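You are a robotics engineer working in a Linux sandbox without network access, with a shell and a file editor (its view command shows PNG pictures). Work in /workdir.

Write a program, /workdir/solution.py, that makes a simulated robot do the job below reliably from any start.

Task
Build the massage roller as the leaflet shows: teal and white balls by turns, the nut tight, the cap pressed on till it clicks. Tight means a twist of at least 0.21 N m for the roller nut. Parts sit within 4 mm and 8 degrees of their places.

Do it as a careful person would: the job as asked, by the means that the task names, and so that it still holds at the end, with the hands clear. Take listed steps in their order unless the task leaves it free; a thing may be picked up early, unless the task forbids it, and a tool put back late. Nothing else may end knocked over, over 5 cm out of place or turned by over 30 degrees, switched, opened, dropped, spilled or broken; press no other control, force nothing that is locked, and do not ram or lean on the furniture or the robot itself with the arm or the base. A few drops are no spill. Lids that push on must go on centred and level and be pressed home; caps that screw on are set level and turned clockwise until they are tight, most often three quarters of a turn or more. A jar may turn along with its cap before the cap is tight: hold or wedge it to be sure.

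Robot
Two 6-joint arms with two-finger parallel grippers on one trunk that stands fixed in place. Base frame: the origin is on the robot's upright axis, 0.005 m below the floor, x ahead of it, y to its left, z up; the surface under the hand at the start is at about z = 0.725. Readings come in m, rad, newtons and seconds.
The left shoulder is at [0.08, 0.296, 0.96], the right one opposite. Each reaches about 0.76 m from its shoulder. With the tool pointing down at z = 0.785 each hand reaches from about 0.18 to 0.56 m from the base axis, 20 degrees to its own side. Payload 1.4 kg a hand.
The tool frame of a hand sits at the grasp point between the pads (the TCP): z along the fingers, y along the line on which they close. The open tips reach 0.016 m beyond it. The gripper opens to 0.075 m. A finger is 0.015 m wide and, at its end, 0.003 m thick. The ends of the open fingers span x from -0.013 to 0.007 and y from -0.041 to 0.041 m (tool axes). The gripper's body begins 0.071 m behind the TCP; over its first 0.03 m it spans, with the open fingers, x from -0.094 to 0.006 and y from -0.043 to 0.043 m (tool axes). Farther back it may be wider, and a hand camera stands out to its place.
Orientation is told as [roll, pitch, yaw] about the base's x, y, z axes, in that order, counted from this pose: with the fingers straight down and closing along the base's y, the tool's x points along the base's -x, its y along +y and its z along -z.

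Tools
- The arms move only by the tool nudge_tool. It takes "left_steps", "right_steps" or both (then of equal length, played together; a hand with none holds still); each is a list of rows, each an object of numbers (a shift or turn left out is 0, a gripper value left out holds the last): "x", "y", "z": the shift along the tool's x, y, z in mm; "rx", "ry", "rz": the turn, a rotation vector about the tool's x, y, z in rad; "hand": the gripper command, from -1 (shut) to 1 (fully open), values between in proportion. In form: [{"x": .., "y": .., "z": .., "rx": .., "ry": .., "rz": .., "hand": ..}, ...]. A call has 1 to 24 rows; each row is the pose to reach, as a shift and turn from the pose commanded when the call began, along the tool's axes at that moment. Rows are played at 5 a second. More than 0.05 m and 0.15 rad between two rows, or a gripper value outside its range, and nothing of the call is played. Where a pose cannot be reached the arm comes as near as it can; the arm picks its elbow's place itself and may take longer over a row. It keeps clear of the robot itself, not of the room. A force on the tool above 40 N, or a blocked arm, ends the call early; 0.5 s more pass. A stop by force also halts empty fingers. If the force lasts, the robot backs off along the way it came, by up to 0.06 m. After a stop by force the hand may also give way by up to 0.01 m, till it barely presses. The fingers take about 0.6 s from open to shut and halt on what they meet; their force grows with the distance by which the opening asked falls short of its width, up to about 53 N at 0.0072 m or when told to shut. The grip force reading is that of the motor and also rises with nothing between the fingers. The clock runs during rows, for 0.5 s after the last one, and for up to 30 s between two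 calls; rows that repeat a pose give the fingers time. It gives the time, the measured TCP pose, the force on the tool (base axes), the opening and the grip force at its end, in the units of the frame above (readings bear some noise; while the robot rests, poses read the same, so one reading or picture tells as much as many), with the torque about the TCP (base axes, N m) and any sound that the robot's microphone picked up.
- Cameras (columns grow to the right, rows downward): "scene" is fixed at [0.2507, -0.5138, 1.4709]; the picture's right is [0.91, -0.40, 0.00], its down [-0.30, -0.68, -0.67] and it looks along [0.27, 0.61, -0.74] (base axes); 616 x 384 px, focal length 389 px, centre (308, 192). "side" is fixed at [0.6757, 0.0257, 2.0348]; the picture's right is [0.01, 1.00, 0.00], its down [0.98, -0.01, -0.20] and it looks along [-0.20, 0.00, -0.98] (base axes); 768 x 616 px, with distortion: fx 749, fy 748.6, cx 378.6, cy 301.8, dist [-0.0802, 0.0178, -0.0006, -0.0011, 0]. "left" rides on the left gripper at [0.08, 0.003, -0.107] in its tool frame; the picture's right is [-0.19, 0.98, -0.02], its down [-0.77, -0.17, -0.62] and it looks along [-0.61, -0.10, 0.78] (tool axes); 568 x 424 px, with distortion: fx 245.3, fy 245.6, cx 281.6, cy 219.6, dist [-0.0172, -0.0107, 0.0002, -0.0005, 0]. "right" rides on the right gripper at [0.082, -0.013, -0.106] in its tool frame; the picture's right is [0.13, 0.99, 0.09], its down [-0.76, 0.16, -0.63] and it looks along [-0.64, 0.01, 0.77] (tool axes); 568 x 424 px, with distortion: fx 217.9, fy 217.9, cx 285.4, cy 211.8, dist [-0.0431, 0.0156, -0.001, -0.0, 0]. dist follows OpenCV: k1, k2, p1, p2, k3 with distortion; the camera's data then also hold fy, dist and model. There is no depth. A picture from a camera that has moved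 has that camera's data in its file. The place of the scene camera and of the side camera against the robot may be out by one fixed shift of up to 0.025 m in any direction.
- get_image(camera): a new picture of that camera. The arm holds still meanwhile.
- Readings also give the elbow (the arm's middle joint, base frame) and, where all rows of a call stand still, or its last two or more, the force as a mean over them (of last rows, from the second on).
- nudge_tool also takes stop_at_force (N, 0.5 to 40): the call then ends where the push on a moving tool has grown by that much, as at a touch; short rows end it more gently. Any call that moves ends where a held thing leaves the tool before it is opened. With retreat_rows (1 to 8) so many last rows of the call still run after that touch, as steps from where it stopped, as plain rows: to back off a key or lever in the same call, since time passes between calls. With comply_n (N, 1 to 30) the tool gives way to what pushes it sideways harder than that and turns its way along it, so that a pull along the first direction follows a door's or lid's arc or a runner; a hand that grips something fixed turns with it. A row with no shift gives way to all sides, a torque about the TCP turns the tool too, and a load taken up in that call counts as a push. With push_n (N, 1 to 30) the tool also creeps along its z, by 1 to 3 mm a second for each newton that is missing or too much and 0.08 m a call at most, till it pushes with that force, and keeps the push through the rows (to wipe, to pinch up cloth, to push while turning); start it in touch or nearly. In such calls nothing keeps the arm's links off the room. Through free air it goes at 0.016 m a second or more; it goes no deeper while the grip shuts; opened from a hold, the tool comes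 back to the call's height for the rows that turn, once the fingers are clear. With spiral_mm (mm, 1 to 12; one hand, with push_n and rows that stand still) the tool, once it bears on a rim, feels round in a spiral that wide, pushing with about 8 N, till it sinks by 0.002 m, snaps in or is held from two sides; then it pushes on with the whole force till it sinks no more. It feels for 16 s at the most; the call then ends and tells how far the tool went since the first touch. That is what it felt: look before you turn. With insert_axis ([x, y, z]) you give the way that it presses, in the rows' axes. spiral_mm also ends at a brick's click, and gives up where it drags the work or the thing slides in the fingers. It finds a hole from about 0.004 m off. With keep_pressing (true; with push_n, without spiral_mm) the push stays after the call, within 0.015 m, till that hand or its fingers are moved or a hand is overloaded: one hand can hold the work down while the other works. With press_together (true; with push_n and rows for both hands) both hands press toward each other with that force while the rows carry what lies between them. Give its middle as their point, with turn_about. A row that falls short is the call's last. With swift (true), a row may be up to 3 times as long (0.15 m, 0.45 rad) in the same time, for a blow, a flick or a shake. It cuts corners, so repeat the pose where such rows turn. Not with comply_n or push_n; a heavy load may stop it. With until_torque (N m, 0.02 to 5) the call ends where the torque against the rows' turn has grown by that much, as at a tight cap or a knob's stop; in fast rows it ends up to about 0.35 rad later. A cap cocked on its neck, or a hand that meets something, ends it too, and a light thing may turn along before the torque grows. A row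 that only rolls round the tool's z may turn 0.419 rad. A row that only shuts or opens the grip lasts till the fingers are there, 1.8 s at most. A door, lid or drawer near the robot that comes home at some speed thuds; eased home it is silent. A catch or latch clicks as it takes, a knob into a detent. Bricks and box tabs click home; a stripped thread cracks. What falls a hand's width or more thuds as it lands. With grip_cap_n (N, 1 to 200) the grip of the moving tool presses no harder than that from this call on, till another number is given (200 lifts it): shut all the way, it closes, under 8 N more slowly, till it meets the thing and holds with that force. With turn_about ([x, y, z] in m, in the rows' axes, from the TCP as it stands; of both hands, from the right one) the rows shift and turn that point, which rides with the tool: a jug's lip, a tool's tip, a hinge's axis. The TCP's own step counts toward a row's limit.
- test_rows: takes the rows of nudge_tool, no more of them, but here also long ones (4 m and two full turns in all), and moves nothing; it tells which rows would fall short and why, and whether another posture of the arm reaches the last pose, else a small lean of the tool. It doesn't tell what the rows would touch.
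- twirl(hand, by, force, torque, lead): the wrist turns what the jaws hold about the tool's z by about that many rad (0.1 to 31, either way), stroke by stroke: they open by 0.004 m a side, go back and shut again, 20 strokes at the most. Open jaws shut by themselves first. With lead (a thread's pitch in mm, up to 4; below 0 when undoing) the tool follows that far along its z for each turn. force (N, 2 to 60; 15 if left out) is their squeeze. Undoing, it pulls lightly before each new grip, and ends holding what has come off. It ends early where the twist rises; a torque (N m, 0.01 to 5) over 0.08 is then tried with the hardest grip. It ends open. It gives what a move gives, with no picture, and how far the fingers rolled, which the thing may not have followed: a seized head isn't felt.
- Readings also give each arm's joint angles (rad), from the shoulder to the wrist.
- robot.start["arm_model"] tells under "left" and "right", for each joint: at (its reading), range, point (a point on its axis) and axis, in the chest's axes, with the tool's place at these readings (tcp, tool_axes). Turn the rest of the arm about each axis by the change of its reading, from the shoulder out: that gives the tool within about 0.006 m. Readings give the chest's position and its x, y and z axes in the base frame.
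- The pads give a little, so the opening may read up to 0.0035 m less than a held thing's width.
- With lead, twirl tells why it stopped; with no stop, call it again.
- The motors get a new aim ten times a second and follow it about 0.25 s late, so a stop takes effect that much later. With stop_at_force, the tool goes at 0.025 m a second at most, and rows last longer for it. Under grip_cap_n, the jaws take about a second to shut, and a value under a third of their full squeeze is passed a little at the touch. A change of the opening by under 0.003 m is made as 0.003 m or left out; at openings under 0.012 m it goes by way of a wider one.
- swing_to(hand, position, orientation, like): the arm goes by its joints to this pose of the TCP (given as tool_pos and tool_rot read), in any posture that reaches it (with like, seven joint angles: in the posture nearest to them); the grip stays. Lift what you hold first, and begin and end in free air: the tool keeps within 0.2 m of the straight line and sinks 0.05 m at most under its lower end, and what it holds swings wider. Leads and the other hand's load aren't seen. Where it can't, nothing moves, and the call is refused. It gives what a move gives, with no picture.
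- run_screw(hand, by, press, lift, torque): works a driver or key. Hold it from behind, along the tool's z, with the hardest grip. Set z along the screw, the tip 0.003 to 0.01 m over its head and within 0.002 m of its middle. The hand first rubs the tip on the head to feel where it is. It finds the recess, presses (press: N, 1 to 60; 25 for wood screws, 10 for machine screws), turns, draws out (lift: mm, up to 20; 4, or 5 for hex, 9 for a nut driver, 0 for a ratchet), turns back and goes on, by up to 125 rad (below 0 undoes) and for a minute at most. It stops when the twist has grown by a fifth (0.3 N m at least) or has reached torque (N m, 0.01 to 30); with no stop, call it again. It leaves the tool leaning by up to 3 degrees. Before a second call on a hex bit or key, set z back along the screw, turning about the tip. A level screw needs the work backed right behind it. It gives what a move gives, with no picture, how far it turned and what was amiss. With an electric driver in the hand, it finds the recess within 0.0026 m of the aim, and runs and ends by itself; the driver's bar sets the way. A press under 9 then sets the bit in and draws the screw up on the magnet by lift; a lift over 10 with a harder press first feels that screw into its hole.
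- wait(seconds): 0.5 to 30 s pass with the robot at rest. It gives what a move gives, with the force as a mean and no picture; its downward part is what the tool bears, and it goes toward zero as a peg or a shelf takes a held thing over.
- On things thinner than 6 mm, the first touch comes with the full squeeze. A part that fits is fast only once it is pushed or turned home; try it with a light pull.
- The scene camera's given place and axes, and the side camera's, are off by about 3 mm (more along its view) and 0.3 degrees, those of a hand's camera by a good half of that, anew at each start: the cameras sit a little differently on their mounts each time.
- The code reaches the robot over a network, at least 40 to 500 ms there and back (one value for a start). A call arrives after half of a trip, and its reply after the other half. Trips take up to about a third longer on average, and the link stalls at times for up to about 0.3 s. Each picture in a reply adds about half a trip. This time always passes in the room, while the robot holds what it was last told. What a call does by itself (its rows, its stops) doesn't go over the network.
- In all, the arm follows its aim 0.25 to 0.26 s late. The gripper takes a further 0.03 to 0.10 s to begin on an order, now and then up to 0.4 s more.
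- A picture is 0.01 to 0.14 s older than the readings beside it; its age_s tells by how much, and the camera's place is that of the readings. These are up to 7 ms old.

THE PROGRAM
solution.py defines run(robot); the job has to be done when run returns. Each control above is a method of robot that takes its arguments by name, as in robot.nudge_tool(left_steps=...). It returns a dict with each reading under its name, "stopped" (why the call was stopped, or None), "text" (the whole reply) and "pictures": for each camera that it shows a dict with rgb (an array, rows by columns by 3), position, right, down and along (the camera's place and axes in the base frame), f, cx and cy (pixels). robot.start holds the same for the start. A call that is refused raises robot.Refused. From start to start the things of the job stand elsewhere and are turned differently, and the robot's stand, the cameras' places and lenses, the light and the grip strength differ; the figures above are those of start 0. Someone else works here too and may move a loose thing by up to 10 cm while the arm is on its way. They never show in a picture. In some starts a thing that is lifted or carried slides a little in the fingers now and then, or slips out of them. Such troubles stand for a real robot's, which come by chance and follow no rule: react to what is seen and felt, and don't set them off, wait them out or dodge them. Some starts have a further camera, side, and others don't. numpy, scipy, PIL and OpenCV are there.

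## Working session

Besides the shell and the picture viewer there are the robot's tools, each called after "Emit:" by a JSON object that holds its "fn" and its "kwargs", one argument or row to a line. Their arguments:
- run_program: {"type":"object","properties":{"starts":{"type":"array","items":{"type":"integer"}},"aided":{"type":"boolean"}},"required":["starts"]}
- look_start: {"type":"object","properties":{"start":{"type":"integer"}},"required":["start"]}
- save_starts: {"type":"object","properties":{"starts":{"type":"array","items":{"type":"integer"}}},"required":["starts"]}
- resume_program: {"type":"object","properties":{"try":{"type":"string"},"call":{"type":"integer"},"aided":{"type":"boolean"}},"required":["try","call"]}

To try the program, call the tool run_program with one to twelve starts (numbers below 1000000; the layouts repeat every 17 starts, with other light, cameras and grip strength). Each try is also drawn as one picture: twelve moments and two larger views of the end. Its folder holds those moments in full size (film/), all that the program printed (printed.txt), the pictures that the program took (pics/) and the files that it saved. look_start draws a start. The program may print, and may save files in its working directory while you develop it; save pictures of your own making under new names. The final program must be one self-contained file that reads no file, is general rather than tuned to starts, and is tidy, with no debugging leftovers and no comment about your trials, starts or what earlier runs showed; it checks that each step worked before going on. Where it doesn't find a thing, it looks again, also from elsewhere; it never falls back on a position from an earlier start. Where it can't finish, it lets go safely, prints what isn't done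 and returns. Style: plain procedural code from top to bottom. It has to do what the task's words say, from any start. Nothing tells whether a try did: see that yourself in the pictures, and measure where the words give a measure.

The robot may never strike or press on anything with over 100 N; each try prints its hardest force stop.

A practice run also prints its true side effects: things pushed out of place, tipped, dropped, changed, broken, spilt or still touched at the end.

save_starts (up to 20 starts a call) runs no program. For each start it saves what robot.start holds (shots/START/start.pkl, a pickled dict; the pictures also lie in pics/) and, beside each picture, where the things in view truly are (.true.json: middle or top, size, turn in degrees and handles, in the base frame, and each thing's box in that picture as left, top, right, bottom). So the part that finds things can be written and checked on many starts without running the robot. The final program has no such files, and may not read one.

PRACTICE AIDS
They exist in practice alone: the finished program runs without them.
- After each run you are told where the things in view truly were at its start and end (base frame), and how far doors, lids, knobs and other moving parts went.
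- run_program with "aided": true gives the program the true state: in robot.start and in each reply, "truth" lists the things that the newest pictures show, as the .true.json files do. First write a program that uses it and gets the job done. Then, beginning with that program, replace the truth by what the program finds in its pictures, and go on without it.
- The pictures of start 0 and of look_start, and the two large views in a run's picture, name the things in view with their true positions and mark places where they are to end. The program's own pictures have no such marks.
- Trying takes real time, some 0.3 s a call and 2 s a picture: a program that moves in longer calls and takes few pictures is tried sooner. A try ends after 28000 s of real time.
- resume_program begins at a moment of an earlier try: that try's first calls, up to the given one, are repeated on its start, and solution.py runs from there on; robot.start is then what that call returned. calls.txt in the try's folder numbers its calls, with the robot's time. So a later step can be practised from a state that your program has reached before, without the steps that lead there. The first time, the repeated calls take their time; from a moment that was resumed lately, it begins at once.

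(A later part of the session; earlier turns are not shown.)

```bash
cd /workdir && cat src/35_find.py src/33_shapes.py
```

```text
# ---------------------------------------------------------------- finding the loose parts

MAP_STEP = 1.25
MAP = np.mgrid[-275:215:MAP_STEP, -365:365:MAP_STEP, 0:1].squeeze().transpose(1, 2, 0)
MAP_LEVELS = (-4, 0, 4, 6, 8, 13, 15.5, 19, 27)
# How far from upright a part may come to rest, the likeliest first; a fallen rod may lean on something.
LEANS = {"rod": (0, *np.pi / 2 - vec(0, 0.1, 0.2, 0.3, 0.42, 0.55)), "cap": (0, np.pi / 2, np.pi),
         "nut": (0, np.pi, np.pi / 2, 0.83), "washer": (0, np.pi / 2, 0.35)}
SPHERE = {"solids": [(14.9, -16, 16)], "rims": [], "sphere": True}


def ground_level(p):
    on_board = (p[..., 0] > BOARD[0]) & (p[..., 0] < BOARD[1]) & (np.abs(p[..., 1]) < BOARD[2])
    return np.where(on_board, 0.0, TABLE_Z)


def edge_image(view, pixels):
    """The edges in a resampled picture, as complex numbers of twice their angle, and where it is valid."""
    pixels = np.ascontiguousarray(pixels, np.float32)
    image = cv2.remap(view["rgb"] @ TONES, pixels, None, cv2.INTER_LINEAR)
    free = cv2.erode(cv2.remap(view["free"], pixels, None, cv2.INTER_NEAREST), np.ones((5, 5)))
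    slope = (cv2.Sobel(image, -1, 0, 1) + 1j * cv2.Sobel(image, -1, 1, 0)) ** 2 @ np.ones(3, np.float32)
    return free * slope / (np.abs(slope) + 0.24 * (image[..., 0] + 96) ** 2), free


def edge_map(views, z):
    """The edges that the pictures agree on at height z, as seen from above."""
    total, weights = 0, 0.05
    coarse = cv2.resize(MAP, None, fx=0.25, fy=0.25, interpolation=cv2.INTER_AREA) + z * UP
    for view in views:
        away = view["T"][:3, 3] - coarse
        detail = (view["f"][0] * away[..., 2] / norm(away) ** 2).clip(0, 0.8) ** 2
        layers = cv2.resize(np.float32(np.dstack([project(view, coarse), detail])), MAP.shape[1::-1])
        found, free = edge_image(view, layers[..., :2])
        total, weights = total + layers[..., 2] * found, weights + layers[..., 2] * free
    return total / weights


def shape_map(layers, shape, T):
    """How well the shape, with the axes and height of T, fits the layered edge maps at each place."""
    eye = vec(0.01, 0, 9000)
    points, directions = edges(shape, T, eye)
    seen = ~hides(shape, T, points, eye, -0.2) & ~hides(shape, T, points + 3 * UP, eye, 0.1)
    seen &= np.abs(directions[:, 2]) < 0.5
    points, angles = points[seen], -(directions[seen, 0] + 1j * directions[seen, 1]) ** 2
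    half = int(np.abs(points[:, :2]).max() / MAP_STEP) + 3
    x, y = np.exp(-0.5 * (np.arange(-half, half + 1)[:, None] * MAP_STEP - points.T[:2, None]) ** 2)
    levels = np.abs(points[:, 2:] - list(layers)).argmin(1)
    score = 0
    for k, layer in enumerate(layers.values()):
        if (levels == k).any():
            kernel = (x * angles * (levels == k)) @ y.T / (x.sum(0) @ y.sum(0))
            score += cv2.filter2D(layer.real, -1, kernel.real) + cv2.filter2D(layer.imag, -1, kernel.imag)
    return score


def standing_rod_map(views):
    """How well two upright edges, a rod's width apart, rise from each place."""
    total, count = 0, 30
    lean, heading = np.mgrid[0:1.6:0.008, -np.pi:np.pi:0.004]
    sphere = np.dstack([np.sin(lean) * np.cos(heading), np.sin(lean) * np.sin(heading), -np.cos(lean)])
    for view in views:
        eye = view["T"][:3, 3]
        found, free = edge_image(view, project(view, eye + 100 * sphere))
        sums = np.float32(np.dstack([-found.real.clip(None, 0.2), free]) * (lean > 0.3)[..., None]).cumsum(0)
        away = MAP - eye
        far, toward = norm(away[..., :2]) + 1, np.arctan2(away[..., 1], away[..., 0]) + np.pi
        left, right = (np.subtract(*[cv2.remap(
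            sums, np.float32((toward + side / far) / 0.004), np.float32(np.arctan2(far, eye[2] - z) / 0.008),
            cv2.INTER_LINEAR, borderMode=cv2.BORDER_REPLICATE) for z in (100, 5)]) for side in (-3.8, 3.8))
        total, count = total + np.minimum(left, right)[..., 0], count + left[..., 1]
    return total / count


def peaks(score, least, count):
    """The best places of a map, with their scores."""
    best = (score >= cv2.dilate(score, np.ones((11, 11)))) & (score > least)
    order = np.argsort(-score[best])[:count]
    return list(zip(score[best][order], MAP[best][order]))


def resting_pose(kind, R):
    """The pose of a part with these axes that rests on the ground at the origin."""
    depth = -edges(SHAPES[kind], pose(R, 0), vec(9000, 3000, 0))[0][:, 2].min()
    return pose(R, (13.9 if "ball" in kind else depth) * UP)


def leaning(yaw, lean):
    return rot(yaw * UP) @ rot(vec(0, lean, 0))


def likely_poses(layers, kind, lean=0.0):
    """Poses at which parts of this kind may rest with their axes leaning by so much."""
    span, step = {"base": (np.pi / 2, 0.04), "disc": (np.pi / 2, 0.1), "rod": (2 * np.pi, 0.055)}.get(
        kind, (2 * np.pi, 0.3 if 0 < lean < np.pi else 2 * np.pi))
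    found = []
    for yaw, level in itertools.product(np.arange(0, span, step), (0.0, TABLE_Z)):
        T = shifted(resting_pose(kind, leaning(yaw, lean)), level * UP)
        score = shape_map(layers, SHAPES[kind], T) * (ground_level(MAP) == level)
        found += [(fit, shifted(T, p)) for fit, p in peaks(score, 0.1, 30)]
    poses = []
    for _, T in sorted(found, key=lambda f: -f[0]):
        if len(poses) < 60 and sum(norm(T[:3, 3] - other[:3, 3]) < 20 for other in poses) < min(span / step, 3):
            poses.append(T)
    return poses


def guesses_at(cell, views, layers, kind, lean):
    """Poses worth examining. A fallen rod shows best among the edges that the first survey didn't have."""
    if kind != "rod":
        return likely_poses(layers, kind, lean)
    if lean:
        return likely_poses({z: layers[z] - 0.7 * cell["first layers"][z] for z in layers}, kind, lean)
    feet = peaks(standing_rod_map(views), 0.1, 12)
    return [pose(np.eye(3), foot + (ground_level(foot) + 53) * UP) for _, foot in feet]


def on_outline(T):
    """Whether a lying rod at this pose would run along an edge or the lettering."""
    ends = apply(T, [-45 * UP, 45 * UP])
    lines = [(*BOARD[:2], *MAT[:2], LETTERING_X, -FOOT_HALF, FOOT_HALF),
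             np.outer((-1, 1), (BOARD[2], MAT[2], FOOT_HALF)).ravel()]
    return ends[:, 0].min() > MAT[1] or any((np.abs(ends[:, k, None] - lines[k]) < 5.5).all(0).any() for k in (0, 1))


def tint(views, T, kind):
    """A part's colour in the pictures against the board's: brightness, red over green, green over blue."""
    radius, _, top = max(SHAPES[kind]["solids"])
    points = apply(T, circle(0 * UP if kind not in ("disc", "washer", "nut") else top * UP, UP, 0.65 * radius, 12))
    if kind == "rod":
        points = apply(T, np.linspace(-45 * UP, 45 * UP, 12))
    colours = [np.ones((1, 3))]
    for view in views:
        pixels = project(view, points)
        colours.append(sample(view["rgb"], pixels)[in_sight(view, pixels)] / view["board"])
    logs = np.log(np.vstack(colours) + 0.05)
    return np.median(np.c_[logs @ LUMA, -np.diff(logs)], 0)


def bore_of_ball(views, centre):
    """The direction of a ball's bore, from where its surface is darkest against the ring round it."""
    z = np.linspace(0, 1, 1500)[:, None]
    axes = np.sqrt(1 - z ** 2) * np.cos(np.arange(1500)[:, None] * 2.39996 - (0, np.pi / 2, 0)) * (1, 1, 0) + z * UP
    a = unit(np.cross(axes, vec(0.1, 1, -0.01)))
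    ring = np.array([np.cos(t) * a + np.sin(t) * np.cross(axes, a) for t in np.arange(8) * np.pi / 4])
    total, weights = 0, 1.0
    for view, end in itertools.product(views, (1, -1)):
        inner, outer = (project(view, centre + end * height * axes + radius * ring)
                        for radius, height in ((3.6, 13.7), (7.6, 13.0)))
        toward = view["T"][:3, 3] - centre
        weight = (end * axes @ unit(toward) - 0.35).clip(0, 0.3) * in_sight(view, outer).all(0) * 600 / norm(toward)
        contrast = np.log((sample(view["grey"], outer) + 10) / (sample(view["grey"], inner) + 10))
        total, weights = total + weight * np.tanh(contrast / 0.4).mean(0), weights + weight
    score = total / weights
    return axes[score.argmax()]


def hollowness(views, T, end):
    """How much darker the middle of a cap's end is than its rim; a middling value if no picture shows that end."""
    total, weights = 0.02, 0.1
    for view in views:
        inner, outer = (project(view, apply(T, circle(8 * end * UP, UP, radius, 12))) for radius in (2, 6))
        weight = max(end * T[:3, 2] @ unit(view["T"][:3, 3] - T[:3, 3]) - 0.3, 0) * in_sight(view, outer).all()
        total += weight * np.log((sample(view["grey"], outer).mean() + 10) / (sample(view["grey"], inner).mean() + 10))
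        weights += weight
    return total / weights


def ridge(views, T):
    """The share of a lying rod's length that stands out against like ground on both sides, as no mere edge does."""
    line, aside = apply(T, np.linspace(-45 * UP, 45 * UP, 19)), 9 * unit(np.cross(T[:3, 2], UP))
    stands_out = [[False]]
    for view in views:
        pixels = project(view, np.array([line, line + aside, line - aside]))
        middle, left, right = sample(view["rgb"], pixels)[:, in_sight(view, pixels).all(0)] @ TONES
        stands_out.append(np.minimum(norm(middle - left), norm(middle - right)) > 2 * norm(left - right) + 25)
    return np.concatenate(stands_out).mean()


def with_axis(T, axis):
    """The pose turned the shortest way till its z lies along axis."""
    angle = np.arccos(np.clip(T[:3, 2] @ axis, -1, 1))
    return changed(T, turn(unit(np.cross(T[:3, 2], axis) + 1e-9), angle)[0])


def nearest_views(views, point, count):
    views = [view for view in views if in_sight(view, project(view, point[None]))[0]]
    return sorted(views, key=lambda view: norm(view["T"][:3, 3] - point) / view["f"][0])[:count]


def has_colour(views, kind, T):
    _, colour, leeway = KIT[kind]
    return (np.abs(tint(views, T, kind) - colour) < leeway).all()


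def examine_fallen_rod(cell, views, guess, others):
    """The pose and support of a fallen rod, whose slope and ends show but weakly; it has to be new or to stand out."""
    freedom = np.vstack([shifts(1.5, 1.5, 1.5), turn(UP, 0.03), tilts(0.03)])
    T, support = fit_shape(views, SHAPES["rod"], guess, freedom, others)
    if support < 0.25 or T[0, 3] < MAT[0] or abs(T[1, 3]) > MAT[2] + 10:
        return T, 0.0
    at_first = fit_shape(nearest_views(cell["first views"], T[:3, 3], 8), SHAPES["rod"], T, freedom / 2, others)[1]
    if not (support > at_first + 0.1 or ridge(views, T) > 0.22):
        return T, 0.0
    tips = [np.r_[z * UP, angle * np.cross(T[:3, 2], UP)] for z in (-4, 0, 4) for angle in (-0.1, 0, 0.1)]
    slides = [np.r_[along * T[:3, 2], 0, 0, 0] for along in range(-25, 26, 5)]
    for changes in (tips, slides):
        T, support = max((fit_shape(views, SHAPES["rod"], changed(T, change), freedom, others) for change in changes),
                         key=lambda fit: fit[1])
    at_first = fit_shape(nearest_views(cell["first views"], T[:3, 3], 8), SHAPES["rod"], T, freedom / 2, others)[1]
    note('  fallen', T[:3, 3], T[:3, 2], support, at_first, ridge(views, T))
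    real = support - 0.2 > at_first > 0 or ridge(views, T) > 0.22 and not on_outline(T)
    line = apply(T, np.linspace(-53 * UP, 53 * UP))
    return shifted(T, (ground_level(line) + 3.9 - line[:, 2]).max(initial=0) * UP), (support + 0.05) * real


def examine(cell, views, kind, guess, others):
    """The pose of a loose part of this kind near the guess, and how well the pictures bear it out."""
    views, shape = nearest_views(views, guess[:3, 3], 8), SHAPES[kind]
    if not views or not has_colour(views, kind, guess):
        return guess, 0.0
    if kind == "rod" and guess[2, 2] < 0.99:
        return examine_fallen_rod(cell, views, guess, others)
    if "ball" in kind:
        guess = fit_shape(views, SPHERE, guess, shifts(2, 2, 1), others)[0]
        bore = bore_of_ball(views, guess[:3, 3])
        guess = with_axis(guess, UP if bore[2] > np.cos(0.25) else bore)
    twist = turn(UP, 0.04 if guess[2, 2] > 0.99 else 0.15)
    T, support = fit_shape(views, shape, guess, np.vstack([shifts(1.5, 1.5, 0.5), twist]), others)
    if "ball" not in kind and support > 0.15:
        tipped, freedom = T, np.vstack([shifts(1.5, 1.5, 1.5), twist, tilts(2.5 / np.max(shape["solids"]))])
        for _ in range(2):
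            tipped, better = fit_shape(views, shape, tipped, freedom, others)
        if better > support + 0.08:
            T, support = tipped, better - 0.08
    return T, 0.0 if kind == "cap" and hollowness(views, T, 1) > hollowness(views, T, -1) else support


def overlaps(part, others):
    own = beads_at(part["kind"], part["T"])
    return any(spacing(own, beads_at(other["kind"], other["T"])) < -3 for other in others
               if norm(other["T"][:3, 3] - part["T"][:3, 3]) < 170)


def moved_along(fitted, T):
    """The fitted parts as they stand with the first of them, the base, at T."""
    return [dict(part, T=T @ np.linalg.solve(fitted[0]["T"], part["T"])) for part in fitted]


def find_base(cell, views, guesses=()):
    """Notes where the base, which stands loose on the board, is now; False if the pictures don't show it."""
    fitted, last = cell["fitted"], cell["fitted"][0]["T"]
    views = nearest_views(views, last[:3, 3], 6) if len(views) > 6 else views
    nearby = [changed(last, np.r_[shift, twist * UP]) for shift in circle(0, UP, 5, 5) for twist in (-0.05, 0.05)]
    freedom, T, support = np.vstack([shifts(2, 2, 0)[:2], turn(UP, 0.04)]), last, 0.0
    as_one = ("base", "disc")       # the disc hides much of the base, but shows its place as well
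    shape = dict(SHAPES["base"], solids=[solid + part["T"][2, 3] * vec(0, 1, 1) for part in fitted
                                         if part["kind"] in as_one for solid in SHAPES[part["kind"]]["solids"]])
    for guess in [last, *guesses, *nearby]:
        twist = difference(last, guess)[5]
        guess = changed(guess, turn(UP, wrap(twist, np.pi / 2) - twist)[0])
        others = [part for part in moved_along(fitted, guess) if part["kind"] not in as_one] + held_parts(cell)
        fit = fit_shape(views, shape, guess, freedom, others)
        if fit[1] > support + 0.05:
            T, support = fit
        if support > (0.35 if guess is last else 0.45):
            break
    note('  base', support, T[:2, 3], round(1e3 * rotvec(T[:3, :3])[2]))
    if support > 0.3:
        cell["fitted"] = moved_along(fitted, T)
    return support > 0.3


def find_parts(cell, views, layers):
    """The loose parts that the pictures show, as many of each kind as are not yet fitted.

    While one is missing or doubtful, less likely ways of resting are tried. Where there seem to be
    too many, those count less that nothing has come of before.
    """
    parts = list(cell["fitted"])
    for kind in KIT:
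        wanted, found, chosen = KIT[kind][0] - sum(part["kind"] == kind for part in parts), [], []
        for lean in LEANS.get(kind, [0]):
            if sum(part["rank"] > (0.5 if kind == "rod" else 0.7) for part in chosen) == wanted:
                break
            for guess in guesses_at(cell, views, layers, kind, lean):
                if not overlaps({"kind": kind, "T": guess}, parts):
                    T, support = examine(cell, views, kind, guess, parts)
                    doubts = min(sum(norm(T[:3, 3] - place) < 15 for place in cell["doubted"]), 3)
                    if support > (0.2 if "ball" in kind else 0.33):
                        found.append({"kind": kind, "T": T, "rank": support + 0.05 * (T[2, 2] - doubts)})
            chosen = []
            for part in sorted(found, key=lambda part: -part["rank"]):
                if len(chosen) < wanted and not overlaps(part, parts + chosen):
                    chosen.append(part)
        parts += chosen
    return parts[len(cell["fitted"]):]


# ---------------------------------------------------------------- fitting a shape to pictures

def hides(shape, T, points, eye, margin):
    """Which points the shape, grown by margin, covers as seen from eye."""
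    p = apply(inverse(T), points)
    d = apply(inverse(T), eye) - p + 1e-9
    covered = np.zeros(len(p), bool)
    for radius, low, high in shape["solids"] + shape.get("cone", []):
        metric = vec(1, 1, shape.get("sphere", 0))
        a, b, c = (d * d) @ metric, (p * d) @ metric, (p * p) @ metric - (radius + margin) ** 2
        root = np.sqrt(np.maximum(b * b - a * c, 0))
        ends = np.sort((vec(low - margin, high + margin) - p[:, 2:]) / d[:, 2:], 1).clip(0, 1)
        covered |= np.maximum((-b - root) / a, ends[:, 0]) < np.minimum((-b + root) / a, ends[:, 1])
    return covered


def edges(shape, T, eye):
    """Points on a shape's rims, holes and outline from eye, with the edges' directions."""
    e = apply(inverse(T), eye)
    rings = [(vec(x, y, z), UP, radius, 16) for x, y, z, radius in shape["rims"]]
    rows = []
    for radius, low, high in shape["solids"]:
        if shape.get("sphere"):
            share, out = (radius / norm(e)) ** 2, circle(0, unit(e), 1, 48)
            rows.append(np.c_[share * e + np.sqrt(1 - share) * radius * out, np.cross(unit(e), out)])
            continue
        rings += [(z * UP, UP, radius, 64 if radius > 20 else 32 if radius > 7 else 12) for z in (low, high)]
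        for side in (-1, 1):
            out = rot(side * np.arccos(radius / max(norm(e[:2]), radius)) * UP) @ unit(e * (1, 1, 0))
            line = radius * out + np.linspace(low, high, 42 if high - low > 45 else 7)[1:-1, None] * UP
            rows.append(np.c_[line, np.tile(side * UP, (len(line), 1))])
    for centre, axis, radius, count in rings:
        out = circle(0, axis, 1, count)
        rows.append(np.c_[centre + radius * out, np.cross(axis, out)])
    for out in circle(0, UP, 1, 4) if shape.get("foot") else []:
        along = np.cross(UP, out)
        line = FOOT_HALF * (out + np.linspace(-0.95, 0.95, 40)[:, None] * along)
        rows.append(np.c_[line + (FOOT_TOP - FOOT_BEVEL * (out @ e > FOOT_HALF)) * UP, np.tile(along, (len(line), 1))])
    rows = np.vstack(rows)
    return apply(T, rows[:, :3]), rows[:, 3:] @ T[:3, :3].T


def edge_peaks(view, points, directions, reach):
    """Pixels and normals of these edge points, and the offsets and strengths of the edges near each."""
    pixels = project(view, points)
    normals = unit(project(view, points + 0.1 * directions) - pixels)[:, ::-1] * [-1, 1]
    offsets = np.arange(-reach - 1.5, reach + 1.51, 0.5)
    colours = profiles(view, pixels, normals, offsets)
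    slope = norm(rise(colours @ TONES))
    a, b, c = slope[:, :-2], slope[:, 1:-1], slope[:, 2:]
    contrast = (b / (colours[:, 3:-3] @ LUMA + 60)) ** 2 * (b > a) * (b >= c)
    fraction = np.clip(0.5 * (a - c) / np.minimum(a - 2 * b + c, -1e-6), -0.5, 0.5)
    return pixels, normals, offsets[3:-3] + 0.5 * fraction, contrast / (contrast + 0.08)


def edge_evidence(views, shape, T, freedom, others, width):
    """For each edge point in sight: how far each freedom moves it, and the edges found near it."""
    found = []
    for view in views:
        eye = view["T"][:3, 3]
        points, directions = edges(shape, T, eye)
        seen = in_sight(view, project(view, points)) & ~hides(shape, T, points, eye, -0.2)
        for other in others:
            if seen.any() and norm(np.cross(other["T"][:3, 3] - eye, unit(T[:3, 3] - eye))) < 170:
                seen &= ~hides(SHAPES[other["kind"]], other["T"], points, eye, 0.4)
        if seen.sum() > 3:
            points, directions = points[seen], directions[seen]
            pixels, normals, offsets, strengths = edge_peaks(view, points, directions, width)
            ray = unit(T[:3, 3] - eye)      # a shape's apparent size is too rough a guide to its distance
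            sideways = freedom[:, None, :3] @ (np.eye(3) - np.outer(ray, ray) * (not shape.get("foot")))
            moved = points + 1e-3 * (sideways + np.cross(freedom[:, None, 3:], points - T[:3, 3]))
            found.append((1e3 * ((project(view, moved) - pixels) * normals).sum(2).T, offsets, strengths))
    return [np.vstack(column) for column in zip(*found)]


def fit_shape(views, shape, guess, freedom, others=()):
    """Fits a shape to the edges in the pictures. Each row of freedom is a likely change of its pose.

    Returns the pose and the share of its edges that the pictures confirm.
    """
    found = edge_evidence(views, shape, guess, freedom, others, 14)
    if not found:
        return guess, 0.0
    J, offsets, strengths = found
    rows, x, random = np.arange(len(J))[:, None], np.zeros(len(freedom)), np.random.default_rng(0)
    padded = np.pad(strengths, ((0, 0), (6, 6)))
    worth = np.max([np.roll(padded, k, 1) * (1 - (k / 5) ** 2) for k in range(-4, 5)], 0)
    for scale in (1.4, 0.7, 0.25):
        trials = np.vstack([x, x + scale * random.normal(size=(250 * len(x), len(x)))])
        index = np.clip(2 * J @ trials.T + worth.shape[1] / 2, 0, worth.shape[1] - 1).astype(int)
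        x = trials[(worth[rows, index].mean(0) - 0.006 * (trials ** 2).sum(1)).argmax()]
    for blur in (1.2, 0.7):
        found = edge_evidence(views, shape, changed(guess, x @ freedom), freedom, others, 3)
        if not found:
            return guess, 0.0
        J, offsets, strengths = found
        offsets, rows = offsets + (J @ x)[:, None], np.arange(len(J))
        for _ in range(4):
            weights = strengths * np.exp(-0.5 * ((offsets - (J @ x)[:, None]) / blur) ** 2)
            best = weights.argmax(1)
            weight = weights[rows, best]
            certainty = J.T @ (J * weight[:, None]) + np.eye(len(x))
            x = np.linalg.solve(certainty, J.T @ (weight * offsets[rows, best]))
    return changed(guess, x @ freedom), weight.sum() / max(len(J) + 4, 90 * shape.get("foot", 0))


def shifts(x, y, z):
    return np.diag(vec(x, y, z, 0, 0, 0))[:3]


def turn(axis, angle):
    return np.r_[0, 0, 0, angle * np.asarray(axis)][None]


def tilts(angle):
    return np.vstack([turn((1, 0, 0), angle), turn((0, 1, 0), angle)])


def beads(shape):
    """Spheres (x, y, z, radius) that line a shape's sides and top."""
    if shape.get("sphere"):
        return vec((0, 0, 0, 15.2))
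    rows = []
    for radius, low, high in shape["solids"]:
        size = min(radius if radius < 9 else 4.5, max((high - low) / 2, 2.5))
        rings = [(z, radius - size) for z in np.linspace(high - size, low + size, max(int((high - low) / size), 1))]
        for z, ring in rings + [(high - size, ring) for ring in np.arange(radius - 2.4 * size, 0, -1.4 * size)]:
            rows += [(*p, size) for p in circle(z * UP, UP, ring, int(5 * ring / size) + 1)]
    return np.unique(np.round(rows, 1), axis=0)


BEADS = {kind: beads(shape) for kind, shape in SHAPES.items()}


def beads_at(kind, T):
    return np.c_[apply(T, BEADS[kind][:, :3]), BEADS[kind][:, 3]]


def spacing(a, b):
    """The least gap between two sets of spheres."""
    return (cdist(a[:, :3], b[:, :3]) - a[:, 3:] - b[:, 3]).min(initial=999)
```

```bash
cd /workdir && cat src/40_arms.py src/45_look.py src/50_motion.py; cat dev/harness.py dev/full_harness.py dev/stress_rods.py build.sh
```

```text
# ---------------------------------------------------------------- where the hands truly are

# How far each of an arm's errors may go: its base and its camera (shift, turn), then for each
# joint the offset, the sag per N m and the play.
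ERROR_SPREAD = np.r_[np.repeat([15, 0.01, 0.1], [3, 2, 1]), np.repeat([0.7, 0.002], 3),
                     np.repeat([0.05, 0.005, 0.002], 6)]
READING_SPREAD = np.repeat([0.1, 8e-4, 8e-4], [3, 3, 6])


def make_arm(robot, hand):
    start, side = robot.start, 1 if hand == "left" else -1
    model = start["arm_model"][hand]
    picture = start["pictures"].get(hand) or robot.get_image(camera=hand)["pictures"][hand]
    arm = {"robot": robot, "hand": hand, "side": side, "range": np.array(model["range"])[JOINTS].T,
           "shoulder": 1000 * np.array(start["chest position"]) + (60, 300 * side, 0),
           "axes": np.eye(3)[[2, 1, 1, 1, 0, 2]] * (-side, 1, -side),
           "mount": inverse(read_pose(start, hand)) @ make_view(picture)["read"],
           "base": pose(np.eye(3), -BOARD_LEVEL * UP),
           "errors": np.zeros(30), "sightings": [], "offset": np.zeros(6),
           "aim": np.array(model["at"])[JOINTS], "held": None, "press": 0.0, "clicked": False,
           "drag": vec((0, 2, 5, 0, 0, 0), (0, -2, -5, 0, 0, 0)) / 1000}
    take_reading(arm, start)
    return arm


def take_reading(arm, reply):
    hand = arm["hand"]
    q = np.array(reply[hand + "_joint angles"])[JOINTS]
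    T, axes, points = chain(arm, q)
    miss = np.r_[difference(T, read_pose(reply, hand)), np.zeros(6)]
    J = np.vstack([jacobian(axes, points, T[:3, 3]), np.eye(6)])
    arm["q"] = q + np.linalg.lstsq(J / READING_SPREAD[:, None], miss / READING_SPREAD, rcond=None)[0]
    arm["gap"], arm["reply"] = 1000 * reply[hand + "_finger_gap"], reply


def joint_loads(arm, q, strain):
    return np.array([np.ones(6), weight_torques(arm, q), np.tanh(strain / 0.003)])


def true_chain(arm, q, loads=None):
    """Tool pose, joint axes and joint points that truly go with these readings (board frame)."""
    loads = joint_loads(arm, q, np.zeros(6)) if loads is None else loads
    base = changed(arm["base"], arm["errors"][:6])
    T, axes, points = chain(arm, q + (arm["errors"][12:].reshape(3, 6) * loads).sum(0))
    return base @ T, axes @ base[:3, :3].T, apply(base, points)


def tool_at(arm, q):
    return changed(true_chain(arm, q)[0], arm["offset"])


def tool_now(arm):
    return tool_at(arm, arm["q"])


def held_parts(cell):
    return [{"kind": arm["held"]["kind"], "T": tool_now(arm) @ arm["held"]["grip"]}
            for arm in cell["arms"] if arm["held"]]


def camera_mount(arm):
    return changed(arm["mount"], arm["errors"][6:12])


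def calibrate(arm, view):
    """Adds a located picture to the arm's sightings and fits the arm's errors to them all."""
    q = arm["q"]
    spread = 4 * np.linalg.inv(view["certainty"]) + np.diag(np.repeat([0.4, 0.0012], 3) ** 2)
    others = [s for s in arm["sightings"] if norm(s[0] - q) > 0.12]
    latest = (q, joint_loads(arm, q, q - arm["aim"]), view["T"], np.linalg.inv(spread))
    arm["sightings"] = others[:8] + others[8:][-30:] + [latest]
    for _ in range(3 if len(others) < 6 else 1):
        H, g = np.diag(ERROR_SPREAD ** -2.0), -arm["errors"] / ERROR_SPREAD ** 2
        for q, loads, seen, weight in arm["sightings"]:
            tool, axes, points = true_chain(arm, q, loads)
            camera = tool @ camera_mount(arm)
            by_base = np.eye(6)
            by_base[:3, 3:] = np.cross(np.eye(3), camera[:3, 3] - arm["base"][:3, 3]).T
            by_joint = jacobian(axes, points, camera[:3, 3])
            J = np.hstack([by_base, np.kron(np.eye(2), tool[:3, :3])] + [by_joint * load for load in loads])
            H, g = H + J.T @ weight @ J, g + J.T @ weight @ difference(camera, seen)
        arm["errors"] = arm["errors"] + np.linalg.solve(H, g)


def reach(arm, goal, spare=0.06):
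    """The joint readings at which the tool truly has the goal pose; None if it is out of reach."""
    true = joints_for(arm, inverse(changed(arm["base"], arm["errors"][:6])) @ changed(goal, -arm["offset"]), spare)
    if true is None:
        return None
    q = true - arm["errors"][12:18]
    q = q - arm["errors"][18:24] * weight_torques(arm, q)
    return q if ((q > arm["range"][0] + spare) & (q < arm["range"][1] - spare)).all() else None


# ---------------------------------------------------------------- looking

def mask_arms(cell, view, T):
    """Marks the pixels that the arms cover for a camera at T."""
    cube = vec(*itertools.product((-1, 1), repeat=3))
    view["free"][:] = 1
    for arm in cell["arms"]:
        tool, points = tool_now(arm), true_chain(arm, arm["q"])[2]
        own = view["camera"] == arm["hand"]
        tool = T @ inverse(camera_mount(arm)) if own else tool
        bodies = [apply(tool, corners) for corners in hand_corners(arm["gap"])]
        if not own:
            bodies.append(apply(tool @ arm["mount"], 18 * cube - 10 * UP))
            bodies += [np.vstack([a + 32 * cube, b + 32 * cube]) for a, b in zip(points[1:], points[2:])]
        for body in bodies:
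            body = np.linspace(body[:, None], body, 4).reshape(-1, 3)
            body = body[unit(apply(inverse(T), body))[:, 2] > 0.3]
            if len(body) > 2:
                cv2.fillConvexPoly(view["free"], cv2.convexHull(np.int32(project(view, body, T).round())), 0)
    view["free"] = cv2.erode(view["free"], np.ones((5, 5)))


def take_picture(cell, camera):
    return dict(make_view(cell["robot"].get_image(camera=camera)["pictures"][camera]), camera=camera)


def locate(view, guess, new):
    """The view with the pose at which the board shows its camera; the guess is rough while the arm is new."""
    spots = bright_spots(view)
    if new:
        return best_of([track_board(view, spots, guess, (8, 8, 5, 3, 2))] + search_board(view, spots))
    near = track_board(view, spots, guess, (4, 3, 2), 0.2)
    starts = [*circle(0, guess[:3, 2], 3, 4), *circle(0, guess[:3, 2], 10, 10)] if near["score"] < 130 else []
    fits = [near] + [track_board(view, spots, guess, (8, 8, 5, 3, 2), 0.2, start) for start in starts]
    for fit in fits:        # a calibrated arm tells well which way its camera looks
        fit["score"] -= min(norm(difference(guess, fit["T"])[3:] / 0.005) ** 2, 60)
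    return best_of(fits)


def look(cell, arm):
    """A picture from a hand's camera with its true pose, which corrects where the hand is taken to be."""
    view, new = take_picture(cell, arm["hand"]), len(arm["sightings"]) < 5
    guess = tool_now(arm) @ camera_mount(arm)
    mask_arms(cell, view, guess)
    view = locate(view, guess, new)
    if view["score"] > (130 if new else 50):
        if not arm["sightings"]:
            board = view["read"] @ inverse(view["T"])
            arm["base"] = inverse(pose(rot(rotvec(board[:3, :3]) * UP), board[:3, 3]))
        calibrate(arm, view)
        arm["offset"] = np.zeros(6)
    elif new:
        return None
    guess, certainty = tool_now(arm) @ camera_mount(arm), view["certainty"] / 4 * (view["score"] > 30)
    trust = np.diag(np.repeat([1.2, 0.003], 3) ** -2.0)
    view["T"] = changed(guess, np.linalg.solve(certainty + trust, certainty @ difference(guess, view["T"])))
    arm["offset"] = difference(true_chain(arm, arm["q"])[0], view["T"] @ inverse(camera_mount(arm)))
    return view


def look_from_above(cell):
    """A picture from the scene camera with its true pose; None if too little of the board shows."""
    view = take_picture(cell, "scene")
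    guesses = [cell["scene"]] if "scene" in cell else [
        changed(arm["base"], arm["errors"][:6]) @ view["read"] for arm in cell["arms"]]
    mask_arms(cell, view, guesses[0])
    spots, reaches = bright_spots(view), (8, 5, 3, 2) if "scene" in cell else (12, 12, 8, 8, 5, 3, 2)
    view = best_of([track_board(view, spots, guess, reaches) for guess in guesses])
    if view["score"] < 250:
        return None
    cell["scene"] = view["T"]
    mask_arms(cell, view, view["T"])
    return view


# ---------------------------------------------------------------- moving

def hold_here(arm):
    """Makes the place where the arm has come to rest its aim."""
    hand, reply = arm["hand"], arm["reply"]
    arm["aim"], arm["press"] = arm["q"], 0.0
    T = forward(arm, arm["aim"])
    try:
        take_reading(arm, arm["robot"].swing_to(
            hand=hand, position=(T[:3, 3] / 1000).tolist(), like=list(reply[hand + "_joint angles"]),
            orientation=Rotation.from_matrix(T[:3, :3] @ FINGERS_DOWN).as_euler("xyz").tolist()))
    except arm["robot"].Refused:
        pass


def send(arm, targets, gap=None, **options):
    """Plays joint aims as rows; False if the call was stopped or fell short."""
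    aims = []
    for before, q in zip([arm["aim"]] + targets, targets):
        change = difference(forward(arm, before), forward(arm, q))
        aims += list(np.linspace(before, q, int(max(norm(change[:3]) / 46, norm(change[3:]) / 0.14)) + 2)[1:])
    for first in range(0, len(aims), 24):
        batch, origin = aims[first:first + 24], inverse(forward(arm, arm["aim"]))
        changes = [difference(np.eye(4), origin @ forward(arm, q)).tolist() for q in batch]
        rows = [dict(zip(("x", "y", "z", "rx", "ry", "rz"), change)) for change in changes]
        if gap is not None:
            rows[0]["hand"] = float(gap) / 37.5 - 1
        reply = arm["robot"].nudge_tool(**{arm["hand"] + "_steps": rows}, **options)
        take_reading(arm, reply)
        arm["aim"] = batch[-1]
        arm["clicked"] |= "snap" in reply["text"] or "click" in reply["text"]
        if reply["stopped"] or "out of reach" in reply["text"]:
            take_reading(arm["other"], reply)
            hold_here(arm)
            hold_here(arm["other"])
            return False
    return True


def lead(arm, q, way):
    """How far each joint's aim has to run ahead to move it that way, against friction, load and press."""
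    T, axes, points = chain(arm, q)
    weight = WEIGHTS.get(arm["held"]["kind"], 0.15) if arm["held"] else 0
    spot = apply(T, arm["held"]["grip"][:3, 3] if arm["held"] else FINGERTIPS)
    load = (weight - arm["press"]) * jacobian(axes, points, spot)[2]
    friction = FRICTION[0] + FRICTION[1] * np.abs(weight_torques(arm, q) - load / 1000)
    return way * (friction + np.where(way < 0, *arm["drag"])) + load / STIFFNESS


def follow(arm, path, rest=3, gap=None, free=True, **options):
    """Runs the joints along a path. From a path through free air, it learns their friction."""
    ways = np.clip(np.diff([arm["q"]] + path, axis=0) * len(path) / 0.001, -1, 1)
    aims = [q + lead(arm, q, way) for q, way in zip(path, ways)]
    lately = path[-1] - ([arm["q"]] + path)[-6:][0]
    arrived = send(arm, aims + aims[-1:] * rest, gap, **options)
    if arrived and free and rest >= 3:
        for j in np.nonzero((lately * ways[-1] > 0.02) & (np.abs(ways[-1]) == 1))[0]:
            arm["drag"][int(ways[-1, j] > 0), j] += 0.3 * np.clip((path[-1] - arm["q"])[j] * ways[-1, j], -0.008, 0.008)
    return arrived


def eased(count):
    """Shares of a way that takes count full steps, with shorter steps at both ends."""
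    steps = np.r_[0.5, np.ones(max(int(count), 0)), 0.5, 0.15]
    return np.cumsum(steps) / steps.sum()


def joint_path(arm, q0, q1):
    change = difference(forward(arm, q0), forward(arm, q1))
    count = max(norm(change[:3]) / 32, norm(change[3:]) / 0.11, np.abs(q1 - q0).max() / 0.14)
    return [q0 + share * (q1 - q0) for share in eased(count)]


def bent_path(start, end, bend, shares):
    return start + np.outer(shares, end - start) + np.outer(np.sin(np.pi * shares), bend)


def room_along(arm, path, gaps, spheres, enough):
    """How much more room a fine path leaves than it must, or any figure under enough if it leaves less.

    Near its ends it may be as narrow as it is there. On the way the fingers go from one gap to the other.
    """
    corners = np.array([apply(forward(arm, q), [(60, 0, 60), (90, 0, -110), (-90, 0, -90)]) for q in path[::10]])
    strides = norm(np.diff(corners, axis=0)).max(1)
    gone = np.interp(range(len(path)), range(0, len(path), 10), np.r_[0, strides.cumsum()])
    first = clearance(arm, path[0], max(gaps), spheres, arm["held"])
    last = clearance(arm, path[-1], gaps[1], spheres, arm["held"])
    needed = np.minimum(first + 0.12 * gone, max(last, -1) + 0.12 * (gone[-1] - gone)).clip(None, 12) - 3
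    spare, k = 15, 0
    while k < len(path) and spare >= enough:
        room = clearance(arm, path[k], max(gaps) if gone[k] < min(200, gone[-1] / 2) else gaps[1], spheres, arm["held"])
        spare = min(spare, (room - needed[k]) * np.interp(min(gone[k], gone[-1] - gone[k]), (0, 120), (5, 1)))
        k = max(k + 1, np.searchsorted(gone, gone[k] + np.clip(0.6 * room, 6, 24)))
    return spare


def travel(cell, arm, q, gap=None):
    """Takes an arm through free air to these joint angles, bending its path round what is in the way."""
    if q is None:
        return False
    spheres, start, random = obstacles(cell, arm, berth=12), arm["q"], np.random.default_rng(0)
    best, choice = -8, None
    for size in np.linspace(0, 0.7, 150):
        bend = size * random.normal((0, -0.5, 0, 0.3, 0, 0), (0.5, 0.8, 0.8, 0.6, 0.3, 0))
        path = bent_path(start, q, bend, np.linspace(0, 1, 201))
        if ((path > arm["range"][0]) & (path < arm["range"][1]))[10:].all():
            enough = max(best + 10 * size, 0)
            spare = room_along(arm, path, (arm["gap"], arm["gap"] if gap is None else gap), spheres, enough)
            if spare > enough:
                best, choice = spare - 10 * size, bend
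        if best + 10 * size > 13:
            break
    note('  travel', arm['hand'], round(best, 1), round(size, 2))
    if choice is None:
        return False
    middle, arm["offset"] = (start + q) / 2 + choice, np.zeros(6)
    shares = eased(2 * max(len(joint_path(arm, middle, end)) - 2.5 for end in (start, q)))
    return follow(arm, list(bent_path(start, q, choice, shares)), 4, gap)


def slide(arm, goal, step=12, **options):
    """Moves the tool to the goal on a straight line, by so many mm a row."""
    start = tool_now(arm)
    change = difference(start, goal)
    path = [reach(arm, changed(start, share * change), 0.01)
            for share in eased(max(norm(change[:3]), 150 * norm(change[3:])) / step)]
    return all(q is not None for q in path) and follow(arm, path, **options)


def nudge_joints(arm, change, rest=3, **options):
    """Turns some joints by a little and lets the others rest in their friction."""
    way = np.sign(change)
    at_ease = arm["q"] + lead(arm, arm["q"], 0 * way)
    needed, strain = arm["q"] + lead(arm, arm["q"], way) - at_ease, arm["aim"] - at_ease
    aim = at_ease + np.where(strain * way > 0.8 * needed * way, strain, needed) * np.abs(way)
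    return send(arm, [aim + share * change for share in [0.5] + [1] * (rest + 1)], **options)


def spot_slopes(arm, spot):
    """Where a spot that rides with the tool is, and how each joint shifts it."""
    place, (_, axes, points) = apply(tool_now(arm), spot), true_chain(arm, arm["q"])
    return place, jacobian(axes, points, place)[:3]


def trim(arm, spot, target, tolerance, on_arc=False):
    """Brings a spot that rides with the tool over the target, by the wrist, which moves most finely.

    With on_arc it ends where lowering the shoulder alone will take it to the target.
    """
    for _ in range(5):
        place, J = spot_slopes(arm, spot)
        down = J[:, 1] / J[2, 1] if on_arc else UP
        level = (np.eye(3) - np.outer(down, UP))[:2]
        miss, wrist = level @ (target - place), level @ J[:, 3:5]
        note('  trim', miss, (arm['aim'] - arm['q']) * 1e3)
        if norm(miss) < tolerance:
            return True
        change = np.linalg.lstsq(wrist, miss, rcond=0.1)[0]
        change *= np.abs(change) * norm(wrist.T) > 0.5 * tolerance
        if not nudge_joints(arm, np.r_[0, 0, 0, change.clip(-0.04, 0.04), 0]):
            break
    return False


def set_gap(arm, gap):
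    """Opens or shuts the fingers with the arm at ease."""
    return nudge_joints(arm, np.zeros(6), 1, gap=gap)


def lift(arm, by):
    """Raises the tool by so much, or as far as it goes."""
    for height in np.linspace(by, 5, 10):
        goal = shifted(tool_now(arm), height * UP)
        if reach(arm, goal, 0.015) is not None:
            return slide(arm, goal)
    return False


def push_of(arm):
    """Roughly how hard the shoulder presses the tool down, beyond its friction, in N."""
    strain = arm["aim"] - arm["q"] - lead(arm, arm["q"], np.ones(6))
    return strain[1] * STIFFNESS[1] / -spot_slopes(arm, 0 * UP)[1][2, 1]


def sink(arm, spot, level, force):
    """Lowers a spot to this level by the shoulder, the other joints giving way; False if it bears on something."""
    for _ in range(20):
        place, J = spot_slopes(arm, spot)
        note('  sink', place, round(push_of(arm), 1), ((arm['aim'] - arm['q']) * 1e3).round())
        if place[2] < level + 0.7:
            return True
        step = np.clip(place[2] - level, 2.5, 5)
        if push_of(arm) > force or not nudge_joints(arm, vec(0, -step / J[2, 1], 0, 0, 0, 0), 1):
            break
    return False


def feel_round(arm, spot, smallest, largest):
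    """Circles a spot that bears on a rim ever more widely, by the wrist, so that it can drop in."""
    angles = np.arange(1, 17) * np.pi / 4
    sways = np.linspace(smallest, largest, 16)[:, None] * np.c_[np.cos(angles), np.sin(angles)]
    turns = np.pad(sways @ np.linalg.pinv(spot_slopes(arm, spot)[1][:2, 3:5], 0.2).T, ((0, 0), (3, 1)))
    ways = np.sign(np.diff(turns, axis=0, prepend=0))
    return send(arm, list(arm["aim"] + turns + ways * FRICTION[0]) + [arm["aim"]] * 2)


def press(arm, force):
    """Makes the arm bear straight down with this force from now on, by what it holds or by its fingertips."""
    before = lead(arm, arm["q"], np.zeros(6))
    rows, arm["press"] = int(abs(force - arm["press"]) / 3) + 2, force
    aim = arm["aim"] + lead(arm, arm["q"], np.zeros(6)) - before
    return send(arm, list(np.linspace(arm["aim"], aim, rows)[1:]) + [aim])
"""recording wrapper for development runs"""
import os;os.environ['OMP_NUM_THREADS']=os.environ['OPENBLAS_NUM_THREADS']='1'
import pickle,time,sys,re,traceback
import numpy as np,cv2
cv2.setNumThreads(1)
np.set_printoptions(suppress=True,linewidth=200,precision=2)
KNOWN=re.compile(r'^(time_s|(left|right)_|chest |(left|right) joints allow)')
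class Rec:
    def __init__(s,robot,n=0):
        s._r=robot;s.start=robot.start;s.Refused=robot.Refused;s.n=n;s.t=0;s.f=open('log.pkl','wb');s.txt=open('dev.txt','w')
    def note(s,*a):print('[%d %.0f]'%(s.n,s.t),*a,file=s.txt,flush=True)
    def put(s,tag,x):pickle.dump((tag,s.n,x),s.f);s.f.flush()
    def __getattr__(s,name):
        def call(**kw):
            s.n+=1
            try:r=getattr(s._r,name)(**kw)
            except s.Refused as e:s.note('REFUSED',name,e);raise
            s.t=r.get('time_s',s.t);s.put('call',(name,kw,{k:v for k,v in r.items() if k!='pictures'}))
            extra=[l for l in r['text'].split('\n') if l.strip() and not KNOWN.match(l)]
            if extra and name!='get_image':s.note('REPLY',name,' | '.join(extra)[:400])
            return r
        return call
def small(v):
    return {k:x for k,x in v.items() if k not in('rgb','grey','free')}|{'free':cv2.imencode('.png',v['free'])[1]}
def state(cell):
    return {**{k:v for k,v in cell.items() if k not in('robot','views','first views','first layers')},'arms':[{k:v for k,v in a.items() if k not in('robot','other')} for a in cell['arms']]}
def attach(sol,robot,n=0):
    R=Rec(robot,n);sol.note=R.note;sol.put=R.put
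    def wrap(name):
        f=getattr(sol,name)
        def g(*a,**k):
            v=f(*a,**k)
            if v:v['n']=R.n;R.put('view',small(v))
            else:R.note('no view',name)
            return v
        setattr(sol,name,g)
    wrap('look');wrap('look_from_above')
    sol.mark=lambda cell,tag='':(R.note('MARK',tag,'cpu %.0f'%time.process_time()),R.put('state',state(cell)))
    return R
def load(path):
    out=[]
    with open(path+'/log.pkl','rb') as f:
        while True:
            try: out.append(pickle.load(f))
            except Exception: return out
def full(v):
    v=dict(v);v['rgb']=np.float32(cv2.imread(v['file'])[...,::-1]);v['grey']=v['rgb']@np.float32([.3,.5,.2]);v['free']=cv2.imdecode(v['free'],0);return v
def views(path):
    import glob
    L=load(path);N=[n for t,n,x in L if t=='call' and x[0]=='get_image'];F=sorted(glob.glob(path+'/pics/*.png'),key=lambda f:int(os.path.basename(f).split('_')[0]))
    F=dict(zip(N,F[-len(N):]));return [dict(x,file=F[n]) for t,n,x in L if t=='view']
def restore(path,n,R):
    cell=[x for t,m,x in load(path) if t=='state' and m==n][-1];cell['robot']=R
    for a,b in zip(cell['arms'],cell['arms'][::-1]):a['robot']=R;a['other']=b
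    return cell
def first(sol,path,cell):
    n=[n for t,n,x in load(path) if t=='state'][0];V=[v for v in views(path) if v['n']<=n]
    k=min(i for i,v in enumerate(V) if v['camera']=='scene' or i==len(V)-1)
    cell['first views']=vs=[full(v) for v in V[max(k-12,2):k+1]];cell['first layers']={z:sol.edge_map(vs,z) for z in sol.MAP_LEVELS}
def replay(sol,path,cell):
    import glob,json
    L=load(path);C=[(n,x) for t,n,x in L if t=='call'];N=[n for n,x in C if x[0]=='get_image']
    F=dict(zip(N,sorted(glob.glob(path+'/pics/*.png'),key=lambda f:int(os.path.basename(f).split('_')[0]))[-len(N):]));out=[]
    class Fake:
        def get_image(s,camera):
            j=json.load(open(F[n][:-4]+'.json'));j['rgb']=cv2.imread(F[n])[...,::-1];return {'pictures':{camera:j}}
    cell['robot']=Fake()
    for n,x in C:
        if x[0]!='get_image':[sol.take_reading(a,x[2]) for a in cell['arms']]
        elif x[1]['camera']!='scene':out.append(dict(sol.look(cell,cell['arms'][x[1]['camera']=='right']),n=n))
    return out
import sys,os,resource;sys.path.insert(0,'/workdir/dev')
import harness,sol
def run(robot):
    sol.run(harness.attach(sol,robot))
import sys,os,pickle;sys.path.insert(0,'/workdir/dev')
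import harness,sol
from sol import *
def run(robot):
    R=harness.attach(sol,robot);real=sol.enter;done=set();rng=np.random.default_rng(int(abs(robot.start['left_tool_pos'][0])*1e4))
    for k in list(sol.STEPS)[1:]:del sol.STEPS[k]
    def enter(cell,way):
        arm=way['arm'];k=len(cell['fitted'])
        if k in done or k==1:return real(cell,way)
        done.add(k);sol.note('STRESS');a=rng.uniform(0,6.3)
        slide(arm,changed(tool_now(arm),vec(0,0,-25,.07*np.cos(a),.07*np.sin(a),0)))
        set_gap(arm,arm['gap']+8);arm['held']=None;lift(arm,30);return False
    sol.enter=enter
    sol.run(R)
#!/bin/bash
cd /workdir; cat src/*.py > dev/sol.py
```

```bash
cd /workdir && ls runs | tail -15 && ls runs/033_start222 runs/033_start222/film && ls runs/033_start222/pics | wc -l && cat dev/t85.py && cat dev/t76.py && cat dev/brief.sh dev/show.sh && cat dev/ed.py
```

```text
032_start209
032_start210
032_start211
033_start212
033_start213
033_start214
033_start215
033_start216
033_start217
033_start218
033_start219
033_start220
033_start221
033_start222
033_start223
runs/033_start222:
calls.txt
film
film.png
pics
printed.txt
solution.py

runs/033_start222/film:
00_0s.png
01_44s.png
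02_124s.png
03_178s.png
04_249s.png
05_392s.png
06_527s.png
07_738s.png
08_864s.png
09_977s.png
10_1140s.png
11_1222s.png
420
from viz import *
import harness as H,sol,collections
sol.note=lambda *a:0
ims=[]
for r,n in (('031_start4',343),('031_start110',317),('031_start110',346),('031_start5',485)):
    p='runs/'+r;cell=H.restore(p,n,None)
    part=[q for q in cell['loose'] if q['kind']=='rod'][0];print(r,n,apply(part['T'],[-53*UP,53*UP]).round())
    V=[H.full(v) for v in H.views(p) if n-29<v['n']<=n];c=part['T'][:3,3]
    ims+=[zoom(v,c,90,2.4,[apply(part['T'],np.linspace(-53*UP,53*UP,7))],text=(r,v['n']),gain=1.1,hv=60) for v in nearest_views(V,c,3)+V[-1:]]
    for arm in cell['arms']:
        why=collections.Counter();sp=obstacles(cell,arm,part)
        for (T,h,sw),pitch,yaw in itertools.product(holds_on(part,True),np.arange(-3,3.2,.15),(0,np.pi)):
            axes,spot=rot(sw*UP)@T[:3,:3],apply(T,h*UP);R=axes@tilted(yaw,pitch)
            if R[2,2]>-.15:continue
            tool=grip_pose(dict(part,T=T),R,h)
            if reach(arm,pose(R,spot-10*R[:,2]),0) is None:why['reach']+=1;continue
            if tool is None:why['ground']+=1;continue
            q=reach(arm,tool,.025)
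            if q is None or reach(arm,shifted(tool,50*UP),.025) is None:why['reach2']+=1;continue
            gap=23+35*sw**2
            if min(hand_spacing(tool,g,sp) for g in(8,gap))<.5:why['spheres']+=1;continue
            if clearance(arm,q,gap,sp)<.5:why['bulk']+=1;continue
            why['ok']+=1
        print('  ',arm['hand'],apply(arm['base'],arm['shoulder']).round(),dict(why))
mont(ims,4,'v/a.png')
from viz import *
import harness as H,sol,time,glob
sol.note=lambda *a:a[0]=='  fallen' and print('   ',a[1].round(),a[2],vec(*a[3:]))
p='runs/'+sys.argv[1];V=H.views(p);kind=sys.argv[2];F={};H.first(sol,p,F)
for n in map(int,sys.argv[3:]):
    cell=H.restore(p,n,None)|F;cell['doubted']=[];vs=[H.full(v) for v in V if n-29<v['n']<=n];t=time.time()
    layers={z: edge_map(vs, z) for z in MAP_LEVELS}
    print(p,n,len(vs),[(q['T'][:3,3].round(),q['T'][:3,2],round(q['rank'],2)) for q in find_parts(cell,vs,layers) if q['kind']==kind],'%.0f s'%(time.time()-t),flush=True)
#!/bin/bash
# brief.sh run : mishaps with their context
cd /workdir; for r in "$@"; do echo "== $r feel $(grep -c FEEL runs/$r/dev.txt) retry $(grep -c RETRY runs/$r/dev.txt) slid $(grep -c SLID runs/$r/dev.txt) mishap $(grep -c MISHAP runs/$r/dev.txt) twist $(grep -c TWIST runs/$r/dev.txt) oncap $(grep -c 'ON CAP' runs/$r/dev.txt) $(grep MARK runs/$r/dev.txt | tail -1)"
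dev/show.sh $r '\]   |MARK|NUT|trimmed|SURVEY' | sed -E 's/array//g; s/[()]//g; s/ ,/,/g' | awk '/PLAN/{if(f)printf "%s",b; b="";f=0} {b=b $0 "\n"} /MISHAP|RETRY|SLID|TWIST|NOT DOWN|ON CAP|REFUSED/{f=1} /REPLY/&&!/heard: snap/{f=1} END{if(f)printf "%s",b}' | cut -c1-170; done
#!/bin/bash
# show.sh run [exclude-pattern]
grep -Ev "${2:-  trim}" /workdir/runs/$1/dev.txt | sed -E 's/np.float64//g; s/([0-9]\.[0-9]{2})[0-9]+/\1/g; s/ +/ /g'
def sub(p,*pairs):
    import glob
    p=glob.glob('/workdir/src/%s*'%p)[0] if p[0].isdigit() else p
    s=open(p).read()
    for a,b in pairs:
        assert s.count(a)==1,(s.count(a),a)
        s=s.replace(a,b)
    open(p,'w').write(s)
def func(name,new):
    """replace a top-level function"""
    import glob,re
    for p in glob.glob('/workdir/src/*.py'):
        s=open(p).read();m=re.search(r'^def %s\(.*?\n(?=\n\n\S|\Z)'%name,s,re.S|re.M)
        if m:open(p,'w').write(s[:m.start()]+new.strip('\n')+'\n'+s[m.end():] if new.strip() else s[:m.start()-2]+s[m.end():]);return
    raise KeyError(name)
```

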